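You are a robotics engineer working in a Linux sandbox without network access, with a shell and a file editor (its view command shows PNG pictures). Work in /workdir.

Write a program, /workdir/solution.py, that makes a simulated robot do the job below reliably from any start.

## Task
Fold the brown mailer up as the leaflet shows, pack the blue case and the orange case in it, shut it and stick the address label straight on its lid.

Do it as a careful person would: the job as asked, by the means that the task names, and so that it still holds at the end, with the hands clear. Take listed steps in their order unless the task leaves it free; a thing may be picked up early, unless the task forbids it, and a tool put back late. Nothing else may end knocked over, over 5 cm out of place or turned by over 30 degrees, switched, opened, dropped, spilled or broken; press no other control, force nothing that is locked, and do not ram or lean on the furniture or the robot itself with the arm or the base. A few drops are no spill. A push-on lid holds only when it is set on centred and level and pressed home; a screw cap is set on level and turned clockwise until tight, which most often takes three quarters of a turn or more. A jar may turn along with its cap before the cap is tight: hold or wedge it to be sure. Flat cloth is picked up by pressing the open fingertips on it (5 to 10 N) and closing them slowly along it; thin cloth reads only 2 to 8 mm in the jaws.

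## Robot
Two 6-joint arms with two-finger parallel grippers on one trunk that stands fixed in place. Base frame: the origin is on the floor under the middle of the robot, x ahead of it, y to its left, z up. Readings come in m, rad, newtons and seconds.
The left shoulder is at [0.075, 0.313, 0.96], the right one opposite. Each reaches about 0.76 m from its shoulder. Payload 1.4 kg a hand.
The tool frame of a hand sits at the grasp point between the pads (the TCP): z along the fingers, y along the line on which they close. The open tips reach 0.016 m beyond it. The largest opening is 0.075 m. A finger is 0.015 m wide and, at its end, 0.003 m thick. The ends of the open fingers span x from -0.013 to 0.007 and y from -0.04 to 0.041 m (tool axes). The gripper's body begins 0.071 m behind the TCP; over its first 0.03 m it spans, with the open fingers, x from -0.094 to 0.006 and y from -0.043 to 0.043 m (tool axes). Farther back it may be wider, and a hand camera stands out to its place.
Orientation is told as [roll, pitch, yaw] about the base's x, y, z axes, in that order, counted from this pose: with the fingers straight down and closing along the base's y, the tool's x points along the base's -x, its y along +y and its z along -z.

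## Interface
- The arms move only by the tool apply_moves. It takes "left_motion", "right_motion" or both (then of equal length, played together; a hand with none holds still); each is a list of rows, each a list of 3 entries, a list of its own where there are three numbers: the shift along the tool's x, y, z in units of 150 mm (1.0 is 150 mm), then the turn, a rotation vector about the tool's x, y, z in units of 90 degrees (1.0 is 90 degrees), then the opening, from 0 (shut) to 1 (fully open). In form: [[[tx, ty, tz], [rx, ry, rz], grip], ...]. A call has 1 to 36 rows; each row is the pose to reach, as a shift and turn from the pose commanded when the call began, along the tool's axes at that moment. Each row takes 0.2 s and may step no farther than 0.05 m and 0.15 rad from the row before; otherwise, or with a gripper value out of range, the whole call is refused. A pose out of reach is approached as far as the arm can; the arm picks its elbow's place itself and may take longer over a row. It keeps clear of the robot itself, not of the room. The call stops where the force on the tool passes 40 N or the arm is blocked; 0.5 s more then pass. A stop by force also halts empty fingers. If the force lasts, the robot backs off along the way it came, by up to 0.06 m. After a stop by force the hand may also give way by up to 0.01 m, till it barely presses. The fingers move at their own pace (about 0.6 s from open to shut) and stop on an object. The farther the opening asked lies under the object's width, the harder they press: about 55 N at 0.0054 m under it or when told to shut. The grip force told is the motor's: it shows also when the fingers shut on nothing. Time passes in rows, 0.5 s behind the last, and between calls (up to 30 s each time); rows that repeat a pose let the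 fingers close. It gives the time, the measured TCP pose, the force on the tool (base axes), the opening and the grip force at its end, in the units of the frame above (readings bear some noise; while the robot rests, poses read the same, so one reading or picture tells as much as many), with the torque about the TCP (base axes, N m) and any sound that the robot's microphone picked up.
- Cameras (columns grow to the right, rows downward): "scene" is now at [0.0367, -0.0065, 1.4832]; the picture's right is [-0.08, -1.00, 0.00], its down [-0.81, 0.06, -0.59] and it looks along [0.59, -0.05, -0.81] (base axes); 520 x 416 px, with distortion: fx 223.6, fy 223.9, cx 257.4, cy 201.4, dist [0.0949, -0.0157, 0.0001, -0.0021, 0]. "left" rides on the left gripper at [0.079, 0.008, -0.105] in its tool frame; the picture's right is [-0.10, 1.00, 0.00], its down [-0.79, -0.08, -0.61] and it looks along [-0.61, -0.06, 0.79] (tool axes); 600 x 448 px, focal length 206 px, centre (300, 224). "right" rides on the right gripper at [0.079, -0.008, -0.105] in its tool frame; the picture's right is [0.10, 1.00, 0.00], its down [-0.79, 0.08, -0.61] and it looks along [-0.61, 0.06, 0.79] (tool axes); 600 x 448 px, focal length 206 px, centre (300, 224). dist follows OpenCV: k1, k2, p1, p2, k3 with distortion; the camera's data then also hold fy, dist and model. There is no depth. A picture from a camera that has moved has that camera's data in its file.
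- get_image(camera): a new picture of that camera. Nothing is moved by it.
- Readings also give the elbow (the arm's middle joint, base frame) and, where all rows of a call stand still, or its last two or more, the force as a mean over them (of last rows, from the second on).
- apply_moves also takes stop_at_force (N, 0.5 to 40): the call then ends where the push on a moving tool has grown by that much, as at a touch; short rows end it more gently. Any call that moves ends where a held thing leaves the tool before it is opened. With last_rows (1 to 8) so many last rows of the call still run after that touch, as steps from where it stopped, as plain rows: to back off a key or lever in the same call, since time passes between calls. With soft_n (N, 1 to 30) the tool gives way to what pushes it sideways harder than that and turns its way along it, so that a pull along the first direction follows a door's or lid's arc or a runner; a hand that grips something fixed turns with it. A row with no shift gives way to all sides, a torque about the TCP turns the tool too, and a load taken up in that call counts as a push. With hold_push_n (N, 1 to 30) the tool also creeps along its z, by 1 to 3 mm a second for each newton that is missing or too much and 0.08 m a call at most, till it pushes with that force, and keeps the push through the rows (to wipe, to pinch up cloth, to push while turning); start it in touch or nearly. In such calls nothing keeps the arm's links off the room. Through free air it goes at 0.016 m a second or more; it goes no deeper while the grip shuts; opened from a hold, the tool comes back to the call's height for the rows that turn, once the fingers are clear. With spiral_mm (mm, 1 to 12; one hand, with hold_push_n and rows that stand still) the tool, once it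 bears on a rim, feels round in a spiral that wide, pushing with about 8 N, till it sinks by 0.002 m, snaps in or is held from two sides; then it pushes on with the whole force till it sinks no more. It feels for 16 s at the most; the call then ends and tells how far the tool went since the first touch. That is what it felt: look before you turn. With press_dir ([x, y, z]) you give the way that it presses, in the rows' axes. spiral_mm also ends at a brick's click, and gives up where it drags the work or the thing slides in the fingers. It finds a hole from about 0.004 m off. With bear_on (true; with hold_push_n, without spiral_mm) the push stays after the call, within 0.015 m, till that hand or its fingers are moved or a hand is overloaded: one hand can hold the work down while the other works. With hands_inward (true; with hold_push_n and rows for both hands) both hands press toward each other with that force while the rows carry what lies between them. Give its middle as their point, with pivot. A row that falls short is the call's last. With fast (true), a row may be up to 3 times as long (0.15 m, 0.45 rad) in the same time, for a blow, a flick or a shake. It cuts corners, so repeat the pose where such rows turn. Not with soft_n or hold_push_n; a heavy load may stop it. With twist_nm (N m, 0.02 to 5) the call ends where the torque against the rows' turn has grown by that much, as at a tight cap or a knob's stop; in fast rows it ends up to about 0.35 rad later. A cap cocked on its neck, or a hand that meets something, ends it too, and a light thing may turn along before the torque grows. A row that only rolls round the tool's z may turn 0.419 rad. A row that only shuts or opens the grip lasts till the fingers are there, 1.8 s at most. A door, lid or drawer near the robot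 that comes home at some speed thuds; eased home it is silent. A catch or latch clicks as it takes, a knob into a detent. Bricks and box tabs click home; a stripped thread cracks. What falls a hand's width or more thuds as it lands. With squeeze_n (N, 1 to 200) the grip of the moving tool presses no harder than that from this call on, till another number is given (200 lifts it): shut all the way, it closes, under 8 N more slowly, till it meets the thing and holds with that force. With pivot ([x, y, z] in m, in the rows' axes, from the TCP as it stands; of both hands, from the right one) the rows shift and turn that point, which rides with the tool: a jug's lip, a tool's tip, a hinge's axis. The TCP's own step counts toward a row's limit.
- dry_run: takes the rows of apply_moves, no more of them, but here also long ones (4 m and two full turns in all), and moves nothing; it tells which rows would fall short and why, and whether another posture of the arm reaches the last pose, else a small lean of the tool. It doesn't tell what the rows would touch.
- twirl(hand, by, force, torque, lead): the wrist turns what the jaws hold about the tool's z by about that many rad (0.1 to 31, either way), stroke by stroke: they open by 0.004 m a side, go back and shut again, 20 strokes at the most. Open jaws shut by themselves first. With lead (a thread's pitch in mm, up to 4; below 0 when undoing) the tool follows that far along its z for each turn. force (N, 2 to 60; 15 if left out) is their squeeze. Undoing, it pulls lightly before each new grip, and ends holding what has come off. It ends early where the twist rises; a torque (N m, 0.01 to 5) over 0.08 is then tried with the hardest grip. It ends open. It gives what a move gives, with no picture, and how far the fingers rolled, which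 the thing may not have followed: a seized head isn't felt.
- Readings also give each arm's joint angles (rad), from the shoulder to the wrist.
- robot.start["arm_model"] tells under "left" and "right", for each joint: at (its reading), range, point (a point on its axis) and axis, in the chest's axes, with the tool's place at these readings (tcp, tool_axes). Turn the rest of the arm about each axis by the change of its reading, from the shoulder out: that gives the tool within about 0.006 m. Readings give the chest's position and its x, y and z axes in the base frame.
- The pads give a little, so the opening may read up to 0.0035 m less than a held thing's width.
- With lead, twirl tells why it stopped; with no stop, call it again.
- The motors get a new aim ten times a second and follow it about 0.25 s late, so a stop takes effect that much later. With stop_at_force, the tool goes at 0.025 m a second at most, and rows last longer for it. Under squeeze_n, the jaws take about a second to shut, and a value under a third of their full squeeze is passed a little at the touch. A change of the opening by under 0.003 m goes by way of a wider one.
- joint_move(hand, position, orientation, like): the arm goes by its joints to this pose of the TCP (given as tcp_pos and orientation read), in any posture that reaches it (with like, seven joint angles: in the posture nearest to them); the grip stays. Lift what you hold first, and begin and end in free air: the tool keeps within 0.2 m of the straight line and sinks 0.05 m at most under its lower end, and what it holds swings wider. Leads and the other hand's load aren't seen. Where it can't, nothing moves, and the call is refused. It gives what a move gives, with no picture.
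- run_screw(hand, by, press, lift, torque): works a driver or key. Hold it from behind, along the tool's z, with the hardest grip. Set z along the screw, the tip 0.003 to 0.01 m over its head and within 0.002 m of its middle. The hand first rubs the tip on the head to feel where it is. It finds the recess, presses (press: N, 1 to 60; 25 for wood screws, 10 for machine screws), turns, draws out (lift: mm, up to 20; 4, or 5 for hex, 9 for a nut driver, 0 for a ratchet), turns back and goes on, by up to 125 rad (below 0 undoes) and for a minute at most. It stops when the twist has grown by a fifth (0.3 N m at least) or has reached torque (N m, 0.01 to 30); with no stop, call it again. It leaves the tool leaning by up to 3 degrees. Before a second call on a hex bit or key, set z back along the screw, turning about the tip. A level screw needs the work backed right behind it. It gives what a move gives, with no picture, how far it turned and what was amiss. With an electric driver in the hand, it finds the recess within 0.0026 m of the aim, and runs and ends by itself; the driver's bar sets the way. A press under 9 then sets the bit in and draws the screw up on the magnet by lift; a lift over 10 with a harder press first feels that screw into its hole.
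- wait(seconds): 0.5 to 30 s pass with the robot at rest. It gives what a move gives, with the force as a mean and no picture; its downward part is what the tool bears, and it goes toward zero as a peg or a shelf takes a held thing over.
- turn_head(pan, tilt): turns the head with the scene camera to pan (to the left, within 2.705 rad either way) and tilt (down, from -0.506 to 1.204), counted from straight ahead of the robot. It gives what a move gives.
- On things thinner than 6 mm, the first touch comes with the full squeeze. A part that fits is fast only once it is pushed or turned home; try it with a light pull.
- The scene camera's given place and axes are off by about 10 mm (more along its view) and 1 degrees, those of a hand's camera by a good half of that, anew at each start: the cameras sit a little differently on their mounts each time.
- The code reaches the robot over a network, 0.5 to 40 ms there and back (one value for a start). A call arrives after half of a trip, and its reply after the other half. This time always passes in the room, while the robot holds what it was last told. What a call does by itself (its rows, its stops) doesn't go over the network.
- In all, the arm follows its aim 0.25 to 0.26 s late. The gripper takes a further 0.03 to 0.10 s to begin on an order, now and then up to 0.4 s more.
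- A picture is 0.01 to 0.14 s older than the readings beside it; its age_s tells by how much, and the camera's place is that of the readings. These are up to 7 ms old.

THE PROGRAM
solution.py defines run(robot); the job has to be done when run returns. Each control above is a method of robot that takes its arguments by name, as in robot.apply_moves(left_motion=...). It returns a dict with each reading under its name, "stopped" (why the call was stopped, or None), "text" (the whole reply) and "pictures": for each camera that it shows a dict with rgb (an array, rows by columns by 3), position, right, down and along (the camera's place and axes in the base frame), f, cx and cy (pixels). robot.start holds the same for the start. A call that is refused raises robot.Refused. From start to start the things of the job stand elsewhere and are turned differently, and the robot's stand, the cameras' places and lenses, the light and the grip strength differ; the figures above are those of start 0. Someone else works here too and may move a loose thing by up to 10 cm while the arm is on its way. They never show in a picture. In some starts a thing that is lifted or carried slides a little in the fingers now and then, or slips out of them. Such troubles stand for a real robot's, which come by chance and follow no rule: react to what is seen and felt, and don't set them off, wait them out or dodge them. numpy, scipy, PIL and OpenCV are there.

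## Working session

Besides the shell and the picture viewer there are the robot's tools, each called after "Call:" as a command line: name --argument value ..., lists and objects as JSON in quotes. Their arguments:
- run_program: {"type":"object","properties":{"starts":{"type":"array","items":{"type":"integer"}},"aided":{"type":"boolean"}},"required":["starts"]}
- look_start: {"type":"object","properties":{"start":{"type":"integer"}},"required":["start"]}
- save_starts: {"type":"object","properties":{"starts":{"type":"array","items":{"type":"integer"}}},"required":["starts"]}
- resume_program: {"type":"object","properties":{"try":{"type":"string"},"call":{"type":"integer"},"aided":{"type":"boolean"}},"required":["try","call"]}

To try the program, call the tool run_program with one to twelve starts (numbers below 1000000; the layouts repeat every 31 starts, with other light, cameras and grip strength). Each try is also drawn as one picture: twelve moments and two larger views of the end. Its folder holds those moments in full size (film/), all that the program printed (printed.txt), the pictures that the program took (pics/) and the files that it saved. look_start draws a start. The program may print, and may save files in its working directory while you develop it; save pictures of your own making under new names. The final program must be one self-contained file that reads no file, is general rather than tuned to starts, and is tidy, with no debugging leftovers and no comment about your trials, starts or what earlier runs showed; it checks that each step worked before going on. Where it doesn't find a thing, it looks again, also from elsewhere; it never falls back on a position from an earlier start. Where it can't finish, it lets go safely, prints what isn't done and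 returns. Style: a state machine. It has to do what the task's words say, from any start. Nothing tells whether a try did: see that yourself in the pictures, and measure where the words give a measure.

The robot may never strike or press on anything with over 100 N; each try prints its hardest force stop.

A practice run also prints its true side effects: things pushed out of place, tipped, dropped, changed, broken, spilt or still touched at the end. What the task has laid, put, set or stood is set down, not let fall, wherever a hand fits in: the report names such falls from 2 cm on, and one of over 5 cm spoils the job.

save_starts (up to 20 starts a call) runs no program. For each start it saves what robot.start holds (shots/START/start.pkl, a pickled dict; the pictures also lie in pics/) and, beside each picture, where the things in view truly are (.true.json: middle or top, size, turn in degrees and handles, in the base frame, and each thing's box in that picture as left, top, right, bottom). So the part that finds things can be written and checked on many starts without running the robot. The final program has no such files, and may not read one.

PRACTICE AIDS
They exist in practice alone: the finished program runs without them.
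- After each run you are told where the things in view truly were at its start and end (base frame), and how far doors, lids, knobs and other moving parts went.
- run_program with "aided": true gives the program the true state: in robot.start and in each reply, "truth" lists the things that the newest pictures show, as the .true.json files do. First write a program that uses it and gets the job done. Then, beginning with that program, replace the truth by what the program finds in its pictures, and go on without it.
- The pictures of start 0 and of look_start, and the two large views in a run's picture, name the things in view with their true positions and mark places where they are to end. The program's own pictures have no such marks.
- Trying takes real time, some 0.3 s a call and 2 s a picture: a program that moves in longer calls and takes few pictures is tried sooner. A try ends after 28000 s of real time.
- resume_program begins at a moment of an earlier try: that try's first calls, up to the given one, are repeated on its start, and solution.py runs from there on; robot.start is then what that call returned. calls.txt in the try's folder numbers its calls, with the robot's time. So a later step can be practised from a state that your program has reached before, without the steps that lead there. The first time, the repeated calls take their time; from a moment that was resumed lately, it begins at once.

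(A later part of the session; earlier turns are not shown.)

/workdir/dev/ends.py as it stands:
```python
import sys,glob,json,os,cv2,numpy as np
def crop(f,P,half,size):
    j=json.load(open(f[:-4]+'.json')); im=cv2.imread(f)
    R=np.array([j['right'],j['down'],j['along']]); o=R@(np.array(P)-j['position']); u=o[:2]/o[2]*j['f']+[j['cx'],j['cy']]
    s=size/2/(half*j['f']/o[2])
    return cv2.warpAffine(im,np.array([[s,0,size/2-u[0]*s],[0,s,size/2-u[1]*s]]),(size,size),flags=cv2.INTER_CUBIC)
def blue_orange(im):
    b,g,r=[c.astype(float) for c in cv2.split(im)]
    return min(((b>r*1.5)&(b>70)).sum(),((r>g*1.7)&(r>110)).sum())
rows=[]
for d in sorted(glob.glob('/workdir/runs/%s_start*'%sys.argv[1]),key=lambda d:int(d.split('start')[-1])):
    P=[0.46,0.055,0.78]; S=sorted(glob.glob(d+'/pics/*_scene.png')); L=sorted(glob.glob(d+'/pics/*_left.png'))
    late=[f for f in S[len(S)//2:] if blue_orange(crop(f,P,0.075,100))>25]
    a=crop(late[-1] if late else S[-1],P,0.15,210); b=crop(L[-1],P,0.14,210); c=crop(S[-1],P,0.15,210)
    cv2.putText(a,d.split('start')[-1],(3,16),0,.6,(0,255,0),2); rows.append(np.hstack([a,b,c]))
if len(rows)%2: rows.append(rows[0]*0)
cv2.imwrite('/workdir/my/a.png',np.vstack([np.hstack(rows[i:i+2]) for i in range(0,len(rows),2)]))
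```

Call:
run_program --starts '[128,129,130,131,132,133,134,135,136,137,138,139]'

```text
start 128: the program ran to its end; ended at 867 s after 467 calls; force stops 0; side effects: none; picture: runs/130_start128/film.png
truly, at the start (base frame, m): brown mailer middle [0.353, 0.104, 0.741], turned -111.0 degrees; blue case middle [0.312, 0.351, 0.748], turned -69.0 degrees; brown mailer inside top [0.356, 0.102, 0.743], turned -111.0 degrees; orange case middle [0.541, 0.278, 0.748], turned -74.0 degrees; address label middle [0.407, -0.263, 0.815], turned -56.0 degrees; brown mailer right inner wall middle [0.291, -0.057, 0.741], turned to -0.0 degrees (shut 90.0, open 0.0); brown mailer right wall top middle [0.302, -0.029, 0.741], turned to -0.0 degrees (shut 90.0, open 0.0); brown mailer right outer wall middle [0.313, 0.0, 0.741], turned to -0.0 degrees (shut 90.0, open 0.0); brown mailer left inner wall middle [0.414, 0.264, 0.741], turned to -0.0 degrees (shut 90.0, open 0.0); brown mailer right front ear middle [0.246, 0.036, 0.741], turned to -0.0 degrees (shut 90.0, open 0.0); brown mailer left front ear middle [0.318, 0.225, 0.741], turned to -0.0 degrees (shut 90.0, open 0.0); brown mailer left wall top middle [0.403, 0.236, 0.741], turned to -0.0 degrees (shut 90.0, open 0.0); brown mailer left outer wall middle [0.392, 0.207, 0.741], turned to -0.0 degrees (shut 90.0, open 0.0); brown mailer right back ear middle [0.387, -0.018, 0.741], turned to 0.0 degrees (shut 90.0, open 0.0); brown mailer left back ear middle [0.459, 0.171, 0.741], turned to 0.0 degrees (shut 90.0, open 0.0); brown mailer front wall middle [0.281, 0.131, 0.741], turned to 0.0 degrees (shut 90.0, open 0.0)
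truly, at the end (base frame, m): brown mailer middle [0.419, 0.055, 0.741], turned -75.0 degrees; address label middle [0.429, 0.037, 0.796], turned -74.0 degrees; yellow lead middle [0.313, 0.562, 0.743]; green lead middle [0.397, 0.562, 0.743]; label feeder middle [0.446, -0.236, 0.777], turned -56.0 degrees; green knurled adaptor middle [0.46, -0.625, 0.767], turned -90.0 degrees; brown mailer left wall top middle [0.398, 0.132, 0.797], turned to 84.1 degrees (shut 90.0, open 0.0); yellow plug middle [0.29, 0.688, 0.747], turned 5.0 degrees; yellow plug middle [0.336, 0.688, 0.747], turned 1.0 degrees; green plug middle [0.374, 0.688, 0.747], turned 178.0 degrees; brown mailer left outer wall middle [0.397, 0.135, 0.769], turned to 89.5 degrees (shut 90.0, open 0.0); brown mailer left front ear middle [0.367, 0.123, 0.77], turned to 89.8 degrees (shut 90.0, open 0.0); brown mailer left inner wall middle [0.399, 0.128, 0.771], turned to 95.1 degrees (shut 90.0, open 0.0); green plug middle [0.42, 0.688, 0.747], turned 1.0 degrees; brown mailer lid middle [0.419, 0.055, 0.794], turned to 91.4 degrees (shut 90.0, open 0.0); fittings board middle [0.55, -0.655, 0.748], turned -90.0 degrees
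truly, parts that move: brown mailer right inner wall turns from 90 (shut) to 0 (open) degrees: -0 at the start, -0 to 112.4 on the way, 100.1 at the end; brown mailer right wall top turns from 90 (shut) to 0 (open) degrees: -0 at the start, -0 to 87.9 on the way, 79 at the end; brown mailer right outer wall turns from 90 (shut) to 0 (open) degrees: -0 at the start, -1.6 to 91.3 on the way, 89.6 at the end; brown mailer left inner wall turns from 90 (shut) to 0 (open) degrees: -0 at the start, -4.7 to 106.8 on the way, 95.1 at the end; brown mailer right front ear turns from 90 (shut) to 0 (open) degrees: -0 at the start, -0 to 157 on the way, 89.4 at the end; brown mailer left front ear turns from 90 (shut) to 0 (open) degrees: -0 at the start, -1.5 to 156.5 on the way, 89.8 at the end; brown mailer left wall top turns from 90 (shut) to 0 (open) degrees: -0 at the start, -3.3 to 90.2 on the way, 84.1 at the end; brown mailer left outer wall turns from 90 (shut) to 0 (open) degrees: -0 at the start, -0 to 90.5 on the way, 89.5 at the end

start 129: the program ran to its end; ended at 893 s after 477 calls; force stops 0; side effects: none; picture: runs/130_start129/film.png
truly, at the start (base frame, m): brown mailer middle [0.488, -0.024, 0.741], turned 100.0 degrees; blue case middle [0.442, 0.272, 0.748], turned -165.0 degrees; brown mailer inside top [0.484, -0.025, 0.743], turned 100.0 degrees; orange case middle [0.355, 0.271, 0.748], turned 4.0 degrees; address label middle [0.501, -0.318, 0.815], turned -70.0 degrees; brown mailer right inner wall middle [0.458, 0.145, 0.741], turned to -0.0 degrees (shut 90.0, open 0.0); brown mailer right back ear middle [0.396, 0.063, 0.741], turned to 0.0 degrees (shut 90.0, open 0.0); brown mailer right wall top middle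 [0.463, 0.116, 0.741], turned to -0.0 degrees (shut 90.0, open 0.0); brown mailer right lid wing middle [0.322, 0.04, 0.741], turned to 0.0 degrees (shut 90.0, open 0.0); brown mailer right outer wall middle [0.469, 0.085, 0.741], turned to -0.0 degrees (shut 90.0, open 0.0); brown mailer tuck flap middle [0.268, -0.063, 0.741], turned to -0.0 degrees (shut 90.0, open 0.0); brown mailer lid middle [0.338, -0.051, 0.741], turned to -0.0 degrees (shut 90.0, open 0.0); brown mailer left lid wing middle [0.354, -0.141, 0.741], turned to 0.0 degrees (shut 90.0, open 0.0); brown mailer right front ear middle [0.545, 0.089, 0.741], turned to -0.0 degrees (shut 90.0, open 0.0); brown mailer back wall middle [0.412, -0.037, 0.741], turned to -0.0 degrees (shut 90.0, open 0.0); brown mailer left back ear middle [0.432, -0.137, 0.741], turned to 0.0 degrees (shut 90.0, open 0.0)
truly, at the end (base frame, m): brown mailer middle [0.458, 0.067, 0.741], turned -81.0 degrees; address label middle [0.462, 0.048, 0.796], turned -81.0 degrees; yellow lead middle [0.313, 0.512, 0.743]; green lead middle [0.397, 0.512, 0.743]; yellow plug middle [0.29, 0.638, 0.747], turned 5.0 degrees; yellow plug middle [0.336, 0.638, 0.747], turned 1.0 degrees; green plug middle [0.374, 0.638, 0.747], turned 178.0 degrees; green plug middle [0.42, 0.638, 0.747], turned 1.0 degrees; label feeder middle [0.546, -0.302, 0.777], turned -70.0 degrees; brown mailer left wall top middle [0.445, 0.146, 0.797], turned to 82.8 degrees (shut 90.0, open 0.0); brown mailer left front ear middle [0.413, 0.141, 0.77], turned to 89.8 degrees (shut 90.0, open 0.0); green knurled adaptor middle [0.46, -0.675, 0.767], turned -90.0 degrees; brown mailer left outer wall middle [0.444, 0.15, 0.769], turned to 89.5 degrees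 (shut 90.0, open 0.0); brown mailer left inner wall middle [0.445, 0.143, 0.771], turned to 96.4 degrees (shut 90.0, open 0.0); brown mailer lid middle [0.458, 0.067, 0.794], turned to 91.4 degrees (shut 90.0, open 0.0); brown mailer front wall middle [0.405, 0.059, 0.768], turned to 81.7 degrees (shut 90.0, open 0.0)
truly, parts that move: brown mailer right inner wall turns from 90 (shut) to 0 (open) degrees: -0 at the start, -0 to 110.2 on the way, 98.4 at the end; brown mailer right back ear turns from 90 (shut) to 0 (open) degrees: 0 at the start, -4.4 to 158.8 on the way, 89.4 at the end; brown mailer right wall top turns from 90 (shut) to 0 (open) degrees: -0 at the start, -0.1 to 86.6 on the way, 80.7 at the end; brown mailer right lid wing turns from 90 (shut) to 0 (open) degrees: 0 at the start, 0 to 172 on the way, 100.4 at the end; brown mailer right outer wall turns from 90 (shut) to 0 (open) degrees: -0 at the start, -1.7 to 91 on the way, 89.5 at the end; brown mailer tuck flap turns from 90 (shut) to 0 (open) degrees: -0 at the start, -0 to 113.7 on the way, 87.9 at the end; brown mailer lid turns from 90 (shut) to 0 (open) degrees: -0 at the start, -2.9 to 91.4 on the way, 91.4 at the end; brown mailer left lid wing turns from 90 (shut) to 0 (open) degrees: 0 at the start, -0.1 to 172 on the way, 100.1 at the end

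start 130: the program ran to its end; ended at 845 s after 463 calls; force stops 0; side effects: none; picture: runs/130_start130/film.png
truly, at the start (base frame, m): brown mailer middle [0.394, 0.131, 0.741], turned -153.0 degrees; blue case middle [0.527, 0.323, 0.748], turned -1.0 degrees; brown mailer inside top [0.396, 0.128, 0.743], turned -153.0 degrees; orange case middle [0.42, 0.329, 0.748], turned -82.0 degrees; address label middle [0.481, -0.253, 0.815], turned -62.0 degrees; brown mailer right back ear middle [0.339, 0.017, 0.741], turned to 0.0 degrees (shut 90.0, open 0.0); brown mailer right inner wall middle [0.242, 0.052, 0.741], turned to -0.0 degrees (shut 90.0, open 0.0); brown mailer right wall top middle [0.268, 0.066, 0.741], turned to -0.0 degrees (shut 90.0, open 0.0); brown mailer front wall middle [0.359, 0.199, 0.741], turned to 0.0 degrees (shut 90.0, open 0.0); brown mailer right outer wall middle [0.296, 0.08, 0.741], turned to -0.0 degrees (shut 90.0, open 0.0); brown mailer right lid wing middle [0.383, -0.047, 0.741], turned to 0.0 degrees (shut 90.0, open 0.0); brown mailer right front ear middle [0.27, 0.151, 0.741], turned to -0.0 degrees (shut 90.0, open 0.0); brown mailer left front ear middle [0.45, 0.245, 0.741], turned to -0.0 degrees (shut 90.0, open 0.0); brown mailer back wall middle [0.43, 0.063, 0.741], turned to -0.0 degrees (shut 90.0, open 0.0); brown mailer lid middle [0.465, -0.004, 0.741], turned to -0.0 degrees (shut 90.0, open 0.0); brown mailer left outer wall middle [0.493, 0.182, 0.741], turned to -0.0 degrees (shut 90.0, open 0.0)
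truly, at the end (base frame, m): address label middle [0.435, 0.072, 0.796], turned -88.0 degrees; yellow lead middle [0.263, 0.562, 0.743]; green lead middle [0.347, 0.562, 0.743]; green knurled adaptor middle [0.41, -0.625, 0.767], turned -90.0 degrees; brown mailer left wall top middle [0.43, 0.17, 0.797], turned to 80.9 degrees (shut 90.0, open 0.0); brown mailer left front ear middle [0.397, 0.169, 0.77], turned to 89.8 degrees (shut 90.0, open 0.0); yellow plug middle [0.286, 0.688, 0.747], turned 1.0 degrees; brown mailer left outer wall middle [0.429, 0.173, 0.769], turned to 89.5 degrees (shut 90.0, open 0.0); green plug middle [0.324, 0.688, 0.747], turned 178.0 degrees; brown mailer left inner wall middle [0.43, 0.166, 0.771], turned to 98.3 degrees (shut 90.0, open 0.0); green plug middle [0.37, 0.688, 0.747], turned 1.0 degrees; label feeder middle [0.524, -0.231, 0.777], turned -62.0 degrees; yellow knurled adaptor middle [0.53, -0.625, 0.767], turned -90.0 degrees; fittings board middle [0.5, -0.655, 0.748], turned -90.0 degrees; brown mailer lid middle [0.432, 0.09, 0.794], turned to 91.4 degrees (shut 90.0, open 0.0); brown mailer front wall middle [0.378, 0.088, 0.768], turned to 81.3 degrees (shut 90.0, open 0.0)
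truly, parts that move: brown mailer right back ear turns from 90 (shut) to 0 (open) degrees: 0 at the start, -4.2 to 158.7 on the way, 89.4 at the end; brown mailer right inner wall turns from 90 (shut) to 0 (open) degrees: -0 at the start, -0 to 111.3 on the way, 100.5 at the end; brown mailer right wall top turns from 90 (shut) to 0 (open) degrees: -0 at the start, -0 to 84.6 on the way, 78.6 at the end; brown mailer front wall turns from 90 (shut) to 0 (open) degrees: 0 at the start, -2.4 to 86.9 on the way, 81.3 at the end; brown mailer right outer wall turns from 90 (shut) to 0 (open) degrees: -0 at the start, -1.7 to 91.7 on the way, 89.6 at the end; brown mailer right lid wing turns from 90 (shut) to 0 (open) degrees: 0 at the start, -0.1 to 172 on the way, 99.7 at the end; brown mailer right front ear turns from 90 (shut) to 0 (open) degrees: -0 at the start, -0 to 159.2 on the way, 89.8 at the end; brown mailer left front ear turns from 90 (shut) to 0 (open) degrees: -0 at the start, -0.9 to 155.6 on the way, 89.8 at the end

start 131: the program ran to its end; ended at 846 s after 450 calls; force stops 0; side effects: none; picture: runs/130_start131/film.png
truly, at the start (base frame, m): brown mailer middle [0.357, 0.062, 0.741], turned -103.0 degrees; blue case middle [0.523, 0.387, 0.748], turned 136.0 degrees; brown mailer inside top [0.361, 0.061, 0.743], turned -103.0 degrees; orange case middle [0.364, 0.343, 0.748], turned -129.0 degrees; address label middle [0.464, -0.254, 0.815], turned -99.0 degrees; brown mailer right front ear middle [0.26, -0.02, 0.741], turned to -0.0 degrees (shut 90.0, open 0.0); brown mailer right outer wall middle [0.332, -0.046, 0.741], turned to -0.0 degrees (shut 90.0, open 0.0); brown mailer right wall top middle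 [0.324, -0.076, 0.741], turned to -0.0 degrees (shut 90.0, open 0.0); brown mailer right inner wall middle [0.318, -0.105, 0.741], turned to -0.0 degrees (shut 90.0, open 0.0); brown mailer left inner wall middle [0.397, 0.229, 0.741], turned to -0.0 degrees (shut 90.0, open 0.0); brown mailer left wall top middle [0.39, 0.2, 0.741], turned to -0.0 degrees (shut 90.0, open 0.0); brown mailer front wall middle [0.282, 0.079, 0.741], turned to 0.0 degrees (shut 90.0, open 0.0); brown mailer left front ear middle [0.307, 0.178, 0.741], turned to -0.0 degrees (shut 90.0, open 0.0); brown mailer left outer wall middle [0.383, 0.17, 0.741], turned to -0.0 degrees (shut 90.0, open 0.0); brown mailer right back ear middle [0.407, -0.054, 0.741], turned to 0.0 degrees (shut 90.0, open 0.0); brown mailer back wall middle [0.432, 0.044, 0.741], turned to -0.0 degrees (shut 90.0, open 0.0)
truly, at the end (base frame, m): brown mailer middle [0.451, 0.067, 0.741], turned -81.0 degrees; address label middle [0.454, 0.049, 0.796], turned -81.0 degrees; yellow lead middle [0.313, 0.562, 0.743]; green lead middle [0.397, 0.562, 0.743]; label feeder middle [0.511, -0.261, 0.777], turned -99.0 degrees; green knurled adaptor middle [0.46, -0.625, 0.767], turned -90.0 degrees; yellow plug middle [0.29, 0.688, 0.747], turned 5.0 degrees; yellow plug middle [0.336, 0.688, 0.747], turned 1.0 degrees; brown mailer left wall top middle [0.439, 0.146, 0.797], turned to 79.9 degrees (shut 90.0, open 0.0); green plug middle [0.374, 0.688, 0.747], turned 177.0 degrees; brown mailer left front ear middle [0.407, 0.141, 0.77], turned to 89.8 degrees (shut 90.0, open 0.0); green plug middle [0.42, 0.688, 0.747], turned 1.0 degrees; brown mailer left outer wall middle [0.439, 0.149, 0.769], turned to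 89.6 degrees (shut 90.0, open 0.0); brown mailer left inner wall middle [0.44, 0.142, 0.771], turned to 99.2 degrees (shut 90.0, open 0.0); fittings board middle [0.55, -0.655, 0.748], turned -90.0 degrees; brown mailer lid middle [0.452, 0.067, 0.794], turned to 91.4 degrees (shut 90.0, open 0.0)
truly, parts that move: brown mailer right front ear turns from 90 (shut) to 0 (open) degrees: -0 at the start, -0 to 157.2 on the way, 89.8 at the end; brown mailer right outer wall turns from 90 (shut) to 0 (open) degrees: -0 at the start, -1.6 to 91.2 on the way, 89.6 at the end; brown mailer right wall top turns from 90 (shut) to 0 (open) degrees: -0 at the start, -0.1 to 83.8 on the way, 78.9 at the end; brown mailer right inner wall turns from 90 (shut) to 0 (open) degrees: -0 at the start, -0 to 111.4 on the way, 100.2 at the end; brown mailer left inner wall turns from 90 (shut) to 0 (open) degrees: -0 at the start, -1.7 to 110.4 on the way, 99.2 at the end; brown mailer left wall top turns from 90 (shut) to 0 (open) degrees: -0 at the start, -1.3 to 91.2 on the way, 79.9 at the end; brown mailer front wall turns from 90 (shut) to 0 (open) degrees: 0 at the start, -3.5 to 86.6 on the way, 81.3 at the end; brown mailer left front ear turns from 90 (shut) to 0 (open) degrees: -0 at the start, -0.9 to 153.5 on the way, 89.8 at the end

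start 132: the program ran to its end; ended at 896 s after 484 calls; force stops 0; side effects: none; picture: runs/130_start132/film.png
truly, at the start (base frame, m): brown mailer middle [0.374, 0.108, 0.741], turned -141.0 degrees; blue case middle [0.39, 0.335, 0.748], turned -32.0 degrees; brown mailer inside top [0.376, 0.105, 0.743], turned -141.0 degrees; orange case middle [0.56, 0.272, 0.748], turned -86.0 degrees; address label middle [0.348, -0.263, 0.815], turned -53.0 degrees; brown mailer right inner wall middle [0.24, 0.0, 0.741], turned to -0.0 degrees (shut 90.0, open 0.0); brown mailer right wall top middle [0.264, 0.019, 0.741], turned to -0.0 degrees (shut 90.0, open 0.0); brown mailer right back ear middle [0.343, -0.014, 0.741], turned to 0.0 degrees (shut 90.0, open 0.0); brown mailer right outer wall middle [0.288, 0.038, 0.741], turned to -0.0 degrees (shut 90.0, open 0.0); brown mailer right lid wing middle [0.399, -0.068, 0.741], turned to 0.0 degrees (shut 90.0, open 0.0); brown mailer front wall middle [0.325, 0.168, 0.741], turned to 0.0 degrees (shut 90.0, open 0.0); brown mailer left front ear middle [0.405, 0.231, 0.741], turned to -0.0 degrees (shut 90.0, open 0.0); brown mailer right front ear middle [0.248, 0.103, 0.741], turned to -0.0 degrees (shut 90.0, open 0.0); label feeder middle [0.386, -0.234, 0.777], turned -53.0 degrees; brown mailer back wall middle [0.422, 0.048, 0.741], turned to -0.0 degrees (shut 90.0, open 0.0); brown mailer left outer wall middle [0.46, 0.178, 0.741], turned to -0.0 degrees (shut 90.0, open 0.0)
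truly, at the end (base frame, m): address label middle [0.448, 0.043, 0.796], turned -75.0 degrees; yellow lead middle [0.313, 0.562, 0.743]; green lead middle [0.397, 0.562, 0.743]; label feeder middle [0.386, -0.234, 0.777], turned -53.0 degrees; green knurled adaptor middle [0.46, -0.625, 0.767], turned -90.0 degrees; brown mailer left wall top middle [0.414, 0.138, 0.797], turned to 83.2 degrees (shut 90.0, open 0.0); yellow plug middle [0.29, 0.688, 0.747], turned 5.0 degrees; yellow plug middle [0.336, 0.688, 0.747], turned 1.0 degrees; green plug middle [0.374, 0.688, 0.747], turned 178.0 degrees; brown mailer left outer wall middle [0.413, 0.141, 0.769], turned to 89.5 degrees (shut 90.0, open 0.0); brown mailer left front ear middle [0.384, 0.129, 0.77], turned to 89.8 degrees (shut 90.0, open 0.0); brown mailer left inner wall middle [0.415, 0.134, 0.771], turned to 96.0 degrees (shut 90.0, open 0.0); green plug middle [0.42, 0.688, 0.747], turned 1.0 degrees; yellow knurled adaptor middle [0.58, -0.625, 0.767], turned -90.0 degrees; fittings board middle [0.55, -0.655, 0.748], turned -90.0 degrees; brown mailer lid middle [0.437, 0.061, 0.794], turned to 91.4 degrees (shut 90.0, open 0.0)
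truly, parts that move: brown mailer right inner wall turns from 90 (shut) to 0 (open) degrees: -0 at the start, -0 to 110.9 on the way, 99.4 at the end; brown mailer right wall top turns from 90 (shut) to 0 (open) degrees: -0 at the start, -0.1 to 86.4 on the way, 79.7 at the end; brown mailer right back ear turns from 90 (shut) to 0 (open) degrees: 0 at the start, -4.7 to 158.8 on the way, 89.4 at the end; brown mailer right outer wall turns from 90 (shut) to 0 (open) degrees: -0 at the start, -1.7 to 91.4 on the way, 89.6 at the end; brown mailer right lid wing turns from 90 (shut) to 0 (open) degrees: 0 at the start, 0 to 172 on the way, 100.4 at the end; brown mailer front wall turns from 90 (shut) to 0 (open) degrees: 0 at the start, -3.3 to 86.4 on the way, 81.7 at the end; brown mailer left front ear turns from 90 (shut) to 0 (open) degrees: -0 at the start, -1.4 to 151.6 on the way, 89.8 at the end; brown mailer right front ear turns from 90 (shut) to 0 (open) degrees: -0 at the start, -0 to 152.9 on the way, 89.7 at the end

start 133: the program ran to its end; ended at 910 s after 485 calls; force stops 1, the hardest at 40 N; side effects: none; picture: runs/130_start133/film.png
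truly, at the start (base frame, m): brown mailer middle [0.457, 0.099, 0.741], turned 145.0 degrees; blue case middle [0.371, 0.362, 0.748], turned 110.0 degrees; brown mailer inside top [0.455, 0.095, 0.743], turned 145.0 degrees; orange case middle [0.615, 0.362, 0.748], turned -58.0 degrees; address label middle [0.435, -0.241, 0.815], turned -66.0 degrees; brown mailer tuck flap middle [0.328, -0.085, 0.741], turned to -0.0 degrees (shut 90.0, open 0.0); brown mailer right inner wall middle [0.317, 0.197, 0.741], turned to -0.0 degrees (shut 90.0, open 0.0); brown mailer right lid wing middle [0.294, 0.026, 0.741], turned to 0.0 degrees (shut 90.0, open 0.0); brown mailer lid middle [0.37, -0.026, 0.741], turned to -0.0 degrees (shut 90.0, open 0.0); brown mailer right wall top middle [0.341, 0.18, 0.741], turned to -0.0 degrees (shut 90.0, open 0.0); brown mailer right outer wall middle [0.366, 0.162, 0.741], turned to -0.0 degrees (shut 90.0, open 0.0); brown mailer right front ear middle [0.418, 0.219, 0.741], turned to -0.0 degrees (shut 90.0, open 0.0); brown mailer right back ear middle [0.331, 0.095, 0.741], turned to 0.0 degrees (shut 90.0, open 0.0); brown mailer back wall middle [0.413, 0.035, 0.741], turned to -0.0 degrees (shut 90.0, open 0.0); brown mailer left lid wing middle [0.445, -0.079, 0.741], turned to 0.0 degrees (shut 90.0, open 0.0); brown mailer left back ear middle [0.497, -0.021, 0.741], turned to 0.0 degrees (shut 90.0, open 0.0)
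truly, at the end (base frame, m): brown mailer middle [0.456, 0.093, 0.741], turned -80.0 degrees; address label middle [0.461, 0.076, 0.796], turned -81.0 degrees; yellow lead middle [0.313, 0.562, 0.743]; green lead middle [0.397, 0.562, 0.743]; label feeder middle [0.479, -0.222, 0.777], turned -66.0 degrees; green knurled adaptor middle [0.46, -0.625, 0.767], turned -90.0 degrees; brown mailer left wall top middle [0.442, 0.172, 0.797], turned to 80.1 degrees (shut 90.0, open 0.0); brown mailer left front ear middle [0.41, 0.166, 0.77], turned to 89.8 degrees (shut 90.0, open 0.0); yellow plug middle [0.29, 0.688, 0.747], turned 5.0 degrees; brown mailer left outer wall middle [0.441, 0.176, 0.769], turned to 89.6 degrees (shut 90.0, open 0.0); yellow plug middle [0.336, 0.688, 0.747], turned 1.0 degrees; brown mailer left inner wall middle [0.443, 0.169, 0.771], turned to 99.0 degrees (shut 90.0, open 0.0); green plug middle [0.374, 0.688, 0.747], turned 178.0 degrees; green plug middle [0.42, 0.688, 0.747], turned 1.0 degrees; brown mailer lid middle [0.457, 0.093, 0.794], turned to 91.4 degrees (shut 90.0, open 0.0); brown mailer front wall middle [0.404, 0.084, 0.768], turned to 81.4 degrees (shut 90.0, open 0.0)
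truly, parts that move: brown mailer tuck flap turns from 90 (shut) to 0 (open) degrees: -0 at the start, -0 to 116.9 on the way, 87.9 at the end; brown mailer right inner wall turns from 90 (shut) to 0 (open) degrees: -0 at the start, -0 to 111.6 on the way, 98.7 at the end; brown mailer right lid wing turns from 90 (shut) to 0 (open) degrees: 0 at the start, -0.1 to 172 on the way, 100.1 at the end; brown mailer lid turns from 90 (shut) to 0 (open) degrees: -0 at the start, -1.9 to 91.4 on the way, 91.4 at the end; brown mailer right wall top turns from 90 (shut) to 0 (open) degrees: -0 at the start, -0.1 to 85.1 on the way, 80.4 at the end; brown mailer right outer wall turns from 90 (shut) to 0 (open) degrees: -0 at the start, -1.6 to 91.3 on the way, 89.6 at the end; brown mailer right front ear turns from 90 (shut) to 0 (open) degrees: -0 at the start, -0.1 to 153.8 on the way, 89.8 at the end; brown mailer right back ear turns from 90 (shut) to 0 (open) degrees: 0 at the start, -4.8 to 158.8 on the way, 89.4 at the end

start 134: the program ran to its end; ended at 878 s after 473 calls; force stops 0; side effects: none; picture: runs/130_start134/film.png
truly, at the start (base frame, m): brown mailer middle [0.409, 0.022, 0.741], turned 121.0 degrees; blue case middle [0.261, 0.353, 0.748], turned 8.0 degrees; brown mailer inside top [0.405, 0.02, 0.743], turned 121.0 degrees; orange case middle [0.492, 0.355, 0.748], turned 94.0 degrees; address label middle [0.358, -0.253, 0.815], turned -71.0 degrees; brown mailer right inner wall middle [0.321, 0.169, 0.741], turned to -0.0 degrees (shut 90.0, open 0.0); brown mailer right wall top middle [0.336, 0.144, 0.741], turned to -0.0 degrees (shut 90.0, open 0.0); brown mailer right outer wall middle [0.352, 0.117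, 0.741], turned to -0.0 degrees (shut 90.0, open 0.0); brown mailer lid middle [0.278, -0.057, 0.741], turned to -0.0 degrees (shut 90.0, open 0.0); brown mailer right front ear middle [0.422, 0.148, 0.741], turned to -0.0 degrees (shut 90.0, open 0.0); brown mailer back wall middle [0.343, -0.018, 0.741], turned to -0.0 degrees (shut 90.0, open 0.0); brown mailer right lid wing middle [0.231, 0.022, 0.741], turned to 0.0 degrees (shut 90.0, open 0.0); brown mailer tuck flap middle [0.217, -0.093, 0.741], turned to -0.0 degrees (shut 90.0, open 0.0); brown mailer right back ear middle [0.292, 0.07, 0.741], turned to 0.0 degrees (shut 90.0, open 0.0); brown mailer left lid wing middle [0.325, -0.135, 0.741], turned to 0.0 degrees (shut 90.0, open 0.0); brown mailer left back ear middle [0.396, -0.104, 0.741], turned to 0.0 degrees (shut 90.0, open 0.0)
truly, at the end (base frame, m): brown mailer middle [0.466, 0.058, 0.741], turned -82.0 degrees; address label middle [0.471, 0.041, 0.796], turned -82.0 degrees; yellow lead middle [0.263, 0.562, 0.743]; green lead middle [0.347, 0.562, 0.743]; label feeder middle [0.403, -0.238, 0.777], turned -71.0 degrees; green knurled adaptor middle [0.41, -0.625, 0.767], turned -90.0 degrees; yellow plug middle [0.286, 0.688, 0.747], turned 1.0 degrees; green plug middle [0.324, 0.688, 0.747], turned 177.0 degrees; green plug middle [0.37, 0.688, 0.747], turned 1.0 degrees; brown mailer left wall top middle [0.455, 0.137, 0.797], turned to 81.7 degrees (shut 90.0, open 0.0); brown mailer left front ear middle [0.423, 0.133, 0.77], turned to 89.8 degrees (shut 90.0, open 0.0); yellow knurled adaptor middle [0.53, -0.625, 0.767], turned -90.0 degrees; brown mailer left outer wall middle [0.455, 0.14, 0.769], turned to 89.5 degrees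 (shut 90.0, open 0.0); brown mailer left inner wall middle [0.456, 0.133, 0.771], turned to 97.4 degrees (shut 90.0, open 0.0); fittings board middle [0.5, -0.655, 0.748], turned -90.0 degrees; brown mailer lid middle [0.466, 0.058, 0.794], turned to 91.4 degrees (shut 90.0, open 0.0)
truly, parts that move: brown mailer right inner wall turns from 90 (shut) to 0 (open) degrees: -0 at the start, -0 to 107.8 on the way, 99.2 at the end; brown mailer right wall top turns from 90 (shut) to 0 (open) degrees: -0 at the start, -0 to 85.3 on the way, 79.9 at the end; brown mailer right outer wall turns from 90 (shut) to 0 (open) degrees: -0 at the start, -1.5 to 91.7 on the way, 89.6 at the end; brown mailer lid turns from 90 (shut) to 0 (open) degrees: -0 at the start, -3.1 to 91.4 on the way, 91.4 at the end; brown mailer right front ear turns from 90 (shut) to 0 (open) degrees: -0 at the start, -0.1 to 159.2 on the way, 89.8 at the end; brown mailer back wall turns from 90 (shut) to 0 (open) degrees: -0 at the start, -0 to 139.7 on the way, 91.4 at the end; brown mailer right lid wing turns from 90 (shut) to 0 (open) degrees: 0 at the start, 0 to 172 on the way, 100.2 at the end; brown mailer tuck flap turns from 90 (shut) to 0 (open) degrees: -0 at the start, -0 to 116.9 on the way, 87.9 at the end

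start 135: the program ran to its end; ended at 852 s after 473 calls; force stops 0; side effects: none; picture: runs/130_start135/film.png
truly, at the start (base frame, m): brown mailer middle [0.414, 0.058, 0.741], turned 37.0 degrees; blue case middle [0.458, 0.371, 0.748], turned -168.0 degrees; brown mailer inside top [0.412, 0.062, 0.743], turned 37.0 degrees; orange case middle [0.652, 0.268, 0.748], turned 16.0 degrees; address label middle [0.445, -0.245, 0.815], turned -93.0 degrees; brown mailer left inner wall middle [0.276, -0.045, 0.741], turned to -0.0 degrees (shut 90.0, open 0.0); brown mailer left wall top middle [0.3, -0.027, 0.741], turned to -0.0 degrees (shut 90.0, open 0.0); brown mailer lid middle [0.322, 0.18, 0.741], turned to -0.0 degrees (shut 90.0, open 0.0); brown mailer left outer wall middle [0.325, -0.008, 0.741], turned to -0.0 degrees (shut 90.0, open 0.0); brown mailer right lid wing middle [0.396, 0.236, 0.741], turned to 0.0 degrees (shut 90.0, open 0.0); brown mailer tuck flap middle [0.279, 0.238, 0.741], turned to -0.0 degrees (shut 90.0, open 0.0); brown mailer back wall middle [0.368, 0.12, 0.741], turned to -0.0 degrees (shut 90.0, open 0.0); brown mailer left back ear middle [0.288, 0.058, 0.741], turned to 0.0 degrees (shut 90.0, open 0.0); brown mailer right back ear middle [0.45, 0.18, 0.741], turned to 0.0 degrees (shut 90.0, open 0.0); brown mailer left front ear middle [0.378, -0.063, 0.741], turned to -0.0 degrees (shut 90.0, open 0.0); brown mailer left lid wing middle [0.249, 0.126, 0.741], turned to 0.0 degrees (shut 90.0, open 0.0)
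truly, at the end (base frame, m): brown mailer middle [0.467, 0.053, 0.741], turned -80.0 degrees; address label middle [0.472, 0.035, 0.796], turned -80.0 degrees; yellow lead middle [0.363, 0.562, 0.743]; green lead middle [0.447, 0.562, 0.743]; label feeder middle [0.493, -0.248, 0.777], turned -93.0 degrees; yellow plug middle [0.34, 0.688, 0.747], turned 5.0 degrees; yellow plug middle [0.386, 0.688, 0.747], turned 1.0 degrees; green knurled adaptor middle [0.51, -0.625, 0.767], turned -90.0 degrees; brown mailer left wall top middle [0.452, 0.131, 0.797], turned to 80.6 degrees (shut 90.0, open 0.0); green plug middle [0.424, 0.688, 0.747], turned 178.0 degrees; brown mailer left front ear middle [0.421, 0.125, 0.77], turned to 89.8 degrees (shut 90.0, open 0.0); brown mailer left outer wall middle [0.452, 0.135, 0.769], turned to 89.6 degrees (shut 90.0, open 0.0); brown mailer left inner wall middle [0.453, 0.128, 0.771], turned to 98.5 degrees (shut 90.0, open 0.0); green plug middle [0.47, 0.688, 0.747], turned 1.0 degrees
truly, parts that move: brown mailer left inner wall turns from 90 (shut) to 0 (open) degrees: -0 at the start, -3 to 108.9 on the way, 98.5 at the end; brown mailer left wall top turns from 90 (shut) to 0 (open) degrees: -0 at the start, -2.6 to 92.1 on the way, 80.6 at the end; brown mailer lid turns from 90 (shut) to 0 (open) degrees: -0 at the start, -1.8 to 91.4 on the way, 91.4 at the end; brown mailer left outer wall turns from 90 (shut) to 0 (open) degrees: -0 at the start, -0 to 90.5 on the way, 89.6 at the end; brown mailer right lid wing turns from 90 (shut) to 0 (open) degrees: 0 at the start, 0 to 172 on the way, 99.9 at the end; brown mailer tuck flap turns from 90 (shut) to 0 (open) degrees: -0 at the start, -0 to 116.9 on the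 way, 87.9 at the end; brown mailer back wall turns from 90 (shut) to 0 (open) degrees: -0 at the start, -0 to 139.7 on the way, 91.4 at the end; brown mailer left back ear turns from 90 (shut) to 0 (open) degrees: 0 at the start, -5.1 to 163.7 on the way, 89.4 at the end

start 136: the program ran to its end; ended at 893 s after 464 calls; force stops 0; side effects: none; picture: runs/130_start136/film.png
truly, at the start (base frame, m): brown mailer middle [0.38, 0.001, 0.741], turned -118.0 degrees; blue case middle [0.309, 0.281, 0.748], turned 117.0 degrees; brown mailer inside top [0.383, -0.001, 0.743], turned -118.0 degrees; orange case middle [0.427, 0.333, 0.748], turned 79.0 degrees; address label middle [0.48, -0.281, 0.815], turned -79.0 degrees; brown mailer right wall top middle [0.313, -0.124, 0.741], turned to -0.0 degrees (shut 90.0, open 0.0); brown mailer right outer wall middle [0.328, -0.097, 0.741], turned to -0.0 degrees (shut 90.0, open 0.0); brown mailer right inner wall middle [0.299, -0.151, 0.741], turned to -0.0 degrees (shut 90.0, open 0.0); brown mailer right back ear middle [0.399, -0.124, 0.741], turned to 0.0 degrees (shut 90.0, open 0.0); brown mailer right front ear middle [0.265, -0.053, 0.741], turned to -0.0 degrees (shut 90.0, open 0.0); brown mailer left front ear middle [0.36, 0.126, 0.741], turned to -0.0 degrees (shut 90.0, open 0.0); brown mailer left inner wall middle [0.46, 0.153, 0.741], turned to -0.0 degrees (shut 90.0, open 0.0); brown mailer back wall middle [0.448, -0.035, 0.741], turned to -0.0 degrees (shut 90.0, open 0.0); brown mailer left wall top middle [0.446, 0.126, 0.741], turned to -0.0 degrees (shut 90.0, open 0.0); brown mailer front wall middle [0.312, 0.037, 0.741], turned to 0.0 degrees (shut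 90.0, open 0.0); brown mailer right lid wing middle [0.472, -0.152, 0.741], turned to 0.0 degrees (shut 90.0, open 0.0)
truly, at the end (base frame, m): brown mailer middle [0.442, 0.066, 0.741], turned -85.0 degrees; address label middle [0.445, 0.048, 0.796], turned -85.0 degrees; yellow lead middle [0.313, 0.512, 0.743]; green lead middle [0.397, 0.512, 0.743]; yellow plug middle [0.29, 0.638, 0.747], turned 5.0 degrees; yellow plug middle [0.336, 0.638, 0.747], turned 1.0 degrees; green plug middle [0.374, 0.638, 0.747], turned 178.0 degrees; label feeder middle [0.528, -0.272, 0.777], turned -79.0 degrees; green plug middle [0.42, 0.638, 0.747], turned 1.0 degrees; brown mailer left wall top middle [0.436, 0.146, 0.797], turned to 80.3 degrees (shut 90.0, open 0.0); brown mailer left front ear middle [0.403, 0.143, 0.77], turned to 89.8 degrees (shut 90.0, open 0.0); green knurled adaptor middle [0.46, -0.675, 0.767], turned -90.0 degrees; brown mailer left outer wall middle [0.435, 0.149, 0.769], turned to 89.6 degrees (shut 90.0, open 0.0); brown mailer left inner wall middle [0.436, 0.142, 0.771], turned to 98.9 degrees (shut 90.0, open 0.0); brown mailer lid middle [0.442, 0.066, 0.794], turned to 91.4 degrees (shut 90.0, open 0.0); brown mailer front wall middle [0.388, 0.061, 0.768], turned to 81.3 degrees (shut 90.0, open 0.0)
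truly, parts that move: brown mailer right wall top turns from 90 (shut) to 0 (open) degrees: -0 at the start, -0 to 85 on the way, 79.1 at the end; brown mailer right outer wall turns from 90 (shut) to 0 (open) degrees: -0 at the start, -1.5 to 91.2 on the way, 89.6 at the end; brown mailer right inner wall turns from 90 (shut) to 0 (open) degrees: -0 at the start, -0 to 111.6 on the way, 100 at the end; brown mailer right back ear turns from 90 (shut) to 0 (open) degrees: 0 at the start, -5 to 152.4 on the way, 89.4 at the end; brown mailer right front ear turns from 90 (shut) to 0 (open) degrees: -0 at the start, -0 to 160.8 on the way, 89.8 at the end; brown mailer left front ear turns from 90 (shut) to 0 (open) degrees: -0 at the start, -1 to 152.7 on the way, 89.8 at the end; brown mailer left inner wall turns from 90 (shut) to 0 (open) degrees: -0 at the start, -2.3 to 110 on the way, 98.9 at the end; brown mailer back wall turns from 90 (shut) to 0 (open) degrees: -0 at the start, -0 to 139.9 on the way, 91.4 at the end

start 137: the program ran to its end; ended at 842 s after 456 calls; force stops 1, the hardest at 40 N; side effects: none; picture: runs/130_start137/film.png
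truly, at the start (base frame, m): brown mailer middle [0.431, -0.007, 0.741], turned -88.0 degrees; blue case middle [0.578, 0.268, 0.748], turned 11.0 degrees; brown mailer inside top [0.435, -0.006, 0.743], turned -88.0 degrees; orange case middle [0.593, 0.175, 0.748], turned 90.0 degrees; address label middle [0.512, -0.339, 0.815], turned -79.0 degrees; brown mailer right front ear middle [0.359, -0.11, 0.741], turned to -0.0 degrees (shut 90.0, open 0.0); brown mailer right wall top middle [0.435, -0.148, 0.741], turned to -0.0 degrees (shut 90.0, open 0.0); brown mailer right outer wall middle [0.434, -0.118, 0.741], turned to -0.0 degrees (shut 90.0, open 0.0); brown mailer right inner wall middle [0.436, -0.178, 0.741], turned to -0.0 degrees (shut 90.0, open 0.0); brown mailer front wall middle [0.354, -0.009, 0.741], turned to 0.0 degrees (shut 90.0, open 0.0); yellow lead middle [0.363, 0.462, 0.743]; yellow plug middle [0.34, 0.588, 0.747], turned 5.0 degrees; yellow plug middle [0.386, 0.588, 0.747], turned 1.0 degrees; brown mailer right back ear middle [0.51, -0.106, 0.741], turned to 0.0 degrees (shut 90.0, open 0.0); green lead middle [0.447, 0.462, 0.743]; green plug middle [0.424, 0.588, 0.747], turned 177.0 degrees
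truly, at the end (base frame, m): brown mailer middle [0.462, 0.091, 0.741], turned -79.0 degrees; address label middle [0.467, 0.073, 0.796], turned -79.0 degrees; yellow lead middle [0.363, 0.462, 0.743]; green lead middle [0.447, 0.462, 0.743]; yellow plug middle [0.34, 0.588, 0.747], turned 5.0 degrees; yellow plug middle [0.386, 0.588, 0.747], turned 1.0 degrees; green plug middle [0.424, 0.588, 0.747], turned 177.0 degrees; green plug middle [0.47, 0.588, 0.747], turned 1.0 degrees; label feeder middle [0.559, -0.33, 0.777], turned -79.0 degrees; brown mailer left wall top middle [0.446, 0.17, 0.797], turned to 80.1 degrees (shut 90.0, open 0.0); brown mailer left front ear middle [0.415, 0.164, 0.77], turned to 89.8 degrees (shut 90.0, open 0.0); brown mailer left outer wall middle [0.446, 0.173, 0.769], turned to 89.6 degrees (shut 90.0, open 0.0); brown mailer left inner wall middle [0.447, 0.166, 0.771], turned to 99.1 degrees (shut 90.0, open 0.0); brown mailer lid middle [0.462, 0.091, 0.794], turned to 91.4 degrees (shut 90.0, open 0.0); brown mailer front wall middle [0.409, 0.081, 0.768], turned to 81.3 degrees (shut 90.0, open 0.0); brown mailer tuck flap middle [0.415, 0.082, 0.768], turned to 87.9 degrees (shut 90.0, open 0.0)
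truly, parts that move: brown mailer right front ear turns from 90 (shut) to 0 (open) degrees: -0 at the start, -0 to 155.5 on the way, 89.8 at the end; brown mailer right wall top turns from 90 (shut) to 0 (open) degrees: -0 at the start, -0.1 to 84.6 on the way, 78.8 at the end; brown mailer right outer wall turns from 90 (shut) to 0 (open) degrees: -0 at the start, -1.7 to 91.1 on the way, 89.6 at the end; brown mailer right inner wall turns from 90 (shut) to 0 (open) degrees: -0 at the start, -0 to 107.5 on the way, 100.3 at the end; brown mailer front wall turns from 90 (shut) to 0 (open) degrees: 0 at the start, -3.4 to 87.6 on the way, 81.3 at the end; brown mailer right back ear turns from 90 (shut) to 0 (open) degrees: 0 at the start, -5 to 153 on the way, 89.4 at the end; brown mailer left inner wall turns from 90 (shut) to 0 (open) degrees: -0 at the start, -2.7 to 110.6 on the way, 99.1 at the end; brown mailer left wall top turns from 90 (shut) to 0 (open) degrees: -0 at the start, -2.1 to 91.7 on the way, 80.1 at the end

start 138: the program ran to its end; ended at 900 s after 480 calls; force stops 1, the hardest at 40 N; side effects: none; picture: runs/130_start138/film.png
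truly, at the start (base frame, m): brown mailer middle [0.494, 0.058, 0.741], turned 151.0 degrees; blue case middle [0.64, 0.26, 0.748], turned -171.0 degrees; brown mailer inside top [0.492, 0.054, 0.743], turned 151.0 degrees; orange case middle [0.487, 0.303, 0.748], turned 31.0 degrees; address label middle [0.488, -0.35, 0.815], turned -90.0 degrees; brown mailer right lid wing middle [0.34, -0.032, 0.741], turned to 0.0 degrees (shut 90.0, open 0.0); brown mailer tuck flap middle [0.386, -0.139, 0.741], turned to -0.0 degrees (shut 90.0, open 0.0); brown mailer lid middle [0.421, -0.076, 0.741], turned to -0.0 degrees (shut 90.0, open 0.0); brown mailer right back ear middle [0.369, 0.04, 0.741], turned to 0.0 degrees (shut 90.0, open 0.0); brown mailer back wall middle [0.457, -0.01, 0.741], turned to -0.0 degrees (shut 90.0, open 0.0); brown mailer left lid wing middle [0.501, -0.12, 0.741], turned to 0.0 degrees (shut 90.0, open 0.0); brown mailer right inner wall middle [0.343, 0.141, 0.741], turned to -0.0 degrees (shut 90.0, open 0.0); brown mailer right wall top middle [0.37, 0.126, 0.741], turned to -0.0 degrees (shut 90.0, open 0.0); brown mailer right outer wall middle [0.397, 0.111, 0.741], turned to -0.0 degrees (shut 90.0, open 0.0); brown mailer left back ear middle [0.547, -0.057, 0.741], turned to 0.0 degrees (shut 90.0, open 0.0); brown mailer right front ear middle [0.441, 0.173, 0.741], turned to -0.0 degrees (shut 90.0, open 0.0)
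truly, at the end (base frame, m): brown mailer middle [0.457, 0.059, 0.741], turned -81.0 degrees; address label middle [0.461, 0.038, 0.796], turned -81.0 degrees; yellow lead middle [0.363, 0.462, 0.743]; green lead middle [0.447, 0.462, 0.743]; yellow plug middle [0.34, 0.588, 0.747], turned 5.0 degrees; yellow plug middle [0.386, 0.588, 0.747], turned 1.0 degrees; green plug middle [0.424, 0.588, 0.747], turned 177.0 degrees; label feeder middle [0.536, -0.35, 0.777], turned -90.0 degrees; brown mailer left wall top middle [0.444, 0.138, 0.797], turned to 79.7 degrees (shut 90.0, open 0.0); brown mailer left front ear middle [0.412, 0.133, 0.77], turned to 89.8 degrees (shut 90.0, open 0.0); brown mailer left outer wall middle [0.443, 0.142, 0.769], turned to 89.6 degrees (shut 90.0, open 0.0); brown mailer left inner wall middle [0.444, 0.135, 0.771], turned to 99.5 degrees (shut 90.0, open 0.0); green knurled adaptor middle [0.51, -0.725, 0.767], turned -90.0 degrees; brown mailer lid middle [0.457, 0.059, 0.794], turned to 91.4 degrees (shut 90.0, open 0.0); brown mailer front wall middle [0.404, 0.05, 0.768], turned to 81.4 degrees (shut 90.0, open 0.0); brown mailer tuck flap middle [0.411, 0.051, 0.768], turned to 87.9 degrees (shut 90.0, open 0.0)
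truly, parts that move: brown mailer right lid wing turns from 90 (shut) to 0 (open) degrees: 0 at the start, -0.1 to 172 on the way, 99.1 at the end; brown mailer tuck flap turns from 90 (shut) to 0 (open) degrees: -0 at the start, -0 to 115.9 on the way, 87.9 at the end; brown mailer lid turns from 90 (shut) to 0 (open) degrees: -0 at the start, -2.3 to 91.4 on the way, 91.4 at the end; brown mailer right back ear turns from 90 (shut) to 0 (open) degrees: 0 at the start, -4.9 to 157.9 on the way, 89.4 at the end; brown mailer back wall turns from 90 (shut) to 0 (open) degrees: -0 at the start, -0 to 139.8 on the way, 91.4 at the end; brown mailer left lid wing turns from 90 (shut) to 0 (open) degrees: 0 at the start, 0 to 172 on the way, 100 at the end; brown mailer right inner wall turns from 90 (shut) to 0 (open) degrees: -0 at the start, -0 to 111.2 on the way, 98.9 at the end; brown mailer right wall top turns from 90 (shut) to 0 (open) degrees: -0 at the start, -0.1 to 85.8 on the way, 80.3 at the end

start 139: the program ran to its end; ended at 835 s after 458 calls; force stops 1, the hardest at 40 N; side effects: none; picture: runs/130_start139/film.png
truly, at the start (base frame, m): brown mailer middle [0.453, 0.031, 0.741], turned -75.0 degrees; blue case middle [0.419, 0.301, 0.748], turned 51.0 degrees; brown mailer inside top [0.456, 0.032, 0.743], turned -75.0 degrees; orange case middle [0.526, 0.36, 0.748], turned 132.0 degrees; address label middle [0.565, -0.223, 0.815], turned -101.0 degrees; brown mailer right front ear middle [0.405, -0.086, 0.741], turned to -0.0 degrees (shut 90.0, open 0.0); brown mailer front wall middle [0.378, 0.011, 0.741], turned to 0.0 degrees (shut 90.0, open 0.0); brown mailer right outer wall middle [0.481,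 -0.077, 0.741], turned to -0.0 degrees (shut 90.0, open 0.0); brown mailer right wall top middle [0.489, -0.106, 0.741], turned to -0.0 degrees (shut 90.0, open 0.0); brown mailer right inner wall middle [0.496, -0.135, 0.741], turned to -0.0 degrees (shut 90.0, open 0.0); brown mailer left inner wall middle [0.409, 0.197, 0.741], turned to -0.0 degrees (shut 90.0, open 0.0); brown mailer left wall top middle [0.416, 0.168, 0.741], turned to -0.0 degrees (shut 90.0, open 0.0); brown mailer left front ear middle [0.354, 0.11, 0.741], turned to -0.0 degrees (shut 90.0, open 0.0); brown mailer left outer wall middle [0.424, 0.138, 0.741], turned to -0.0 degrees (shut 90.0, open 0.0); brown mailer right back ear middle [0.551, -0.048, 0.741], turned to 0.0 degrees (shut 90.0, open 0.0); brown mailer back wall middle [0.527, 0.05, 0.741], turned to -0.0 degrees (shut 90.0, open 0.0)
truly, at the end (base frame, m): brown mailer middle [0.455, 0.068, 0.741], turned -80.0 degrees; address label middle [0.459, 0.05, 0.796], turned -80.0 degrees; yellow lead middle [0.413, 0.562, 0.743]; green lead middle [0.497, 0.562, 0.743]; brown mailer left wall top middle [0.441, 0.147, 0.797], turned to 80.5 degrees (shut 90.0, open 0.0); yellow plug middle [0.39, 0.688, 0.747], turned 5.0 degrees; brown mailer left front ear middle [0.409, 0.141, 0.77], turned to 89.8 degrees (shut 90.0, open 0.0); brown mailer left outer wall middle [0.441, 0.15, 0.769], turned to 89.6 degrees (shut 90.0, open 0.0); brown mailer left inner wall middle [0.442, 0.143, 0.771], turned to 98.6 degrees (shut 90.0, open 0.0); green knurled adaptor middle [0.56, -0.625, 0.767], turned -90.0 degrees; green plug middle [0.474, 0.688, 0.747], turned 177.0 degrees; label feeder middle [0.612, -0.232, 0.777], turned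 -101.0 degrees; brown mailer lid middle [0.455, 0.068, 0.794], turned to 91.4 degrees (shut 90.0, open 0.0); brown mailer front wall middle [0.402, 0.059, 0.768], turned to 81.3 degrees (shut 90.0, open 0.0); brown mailer tuck flap middle [0.409, 0.06, 0.768], turned to 87.9 degrees (shut 90.0, open 0.0)
truly, parts that move: brown mailer right front ear turns from 90 (shut) to 0 (open) degrees: -0 at the start, -0 to 154.9 on the way, 89.8 at the end; brown mailer front wall turns from 90 (shut) to 0 (open) degrees: 0 at the start, -3.9 to 85.9 on the way, 81.3 at the end; brown mailer right outer wall turns from 90 (shut) to 0 (open) degrees: -0 at the start, -1.7 to 91.2 on the way, 89.6 at the end; brown mailer right wall top turns from 90 (shut) to 0 (open) degrees: -0 at the start, -0 to 84.6 on the way, 79.1 at the end; brown mailer right inner wall turns from 90 (shut) to 0 (open) degrees: -0 at the start, -0 to 106.9 on the way, 100 at the end; brown mailer left inner wall turns from 90 (shut) to 0 (open) degrees: -0 at the start, -2.7 to 110.8 on the way, 98.6 at the end; brown mailer left wall top turns from 90 (shut) to 0 (open) degrees: -0 at the start, -1.9 to 89.7 on the way, 80.5 at the end; brown mailer left front ear turns from 90 (shut) to 0 (open) degrees: -0 at the start, -0.9 to 148.3 on the way, 89.8 at the end
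```

```bash
cd /workdir; cat runs/130_*/printed.txt | wc -c; cmp solution.py final_0502.py && echo same; python3 dev/ends.py 130; python3 - <<'E'
import glob,os,json
for d in sorted(glob.glob('/workdir/runs/129_start*')+glob.glob('/workdir/runs/130_start*')):
    T={int(l.split()[0]):float(l.split()[1]) for l in open(d+'/calls.txt') if l[0].isdigit()}
    L=[int(os.path.basename(f)[:3]) for f in sorted(glob.glob(d+'/pics/*_left.png'))][12:]
    print(d[-3:],[int(T.get(n,-1)) for n in L])
E
```

```text
0
same
116 [193, 212, 619, 637, 653, 870, 892, -1, -1]
117 [156, 171, 543, 563, 782, 807, -1, -1]
118 [168, 187, 634, 654, 867, 888, -1, -1]
119 [162, 637, 660, 668, 669, 684, 902, -1, -1, -1]
120 [156, 581, 601, 823, -1, -1, -1]
121 [175, 190, 678, 697, 711, 967, -1, -1, -1]
122 [140, 568, 591, 595, 601, 612, 831, 853, -1, -1]
123 [161, 186, 198, 209, 213, 628, 647, 867, 888, -1, -1]
124 [151, 542, 563, 573, 788, 810, -1, -1]
125 [169, 601, 621, 840, 863, -1, -1]
126 [172, 193, 211, 227, 652, 674, 694, 911, -1, -1, -1]
127 [165, 183, 735, 760, 977, -1, -1, -1]
128 [168, 597, 619, 629, 842, 866, -1, -1]
129 [188, 208, 632, 650, 863, 886, -1, -1]
130 [172, 190, 559, 581, 599, 813, 834, -1, -1]
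131 [175, 584, 605, 828, -1, -1, -1]
132 [168, 187, 636, 656, 869, 891, -1, -1]
133 [187, 648, 666, 881, 903, -1, -1]
134 [185, 613, 632, 849, 870, -1, -1]
135 [158, 567, 591, 594, 601, 611, 829, 852, -1, -1]
136 [192, 212, 227, 629, 649, 867, 889, -1, -1]
137 [166, 173, 176, 194, 580, 600, 821, -1, -1, -1]
138 [180, 618, 639, 644, 650, 661, 873, 896, -1, -1]
139 [172, 576, 596, 819, -1, -1, -1]
```

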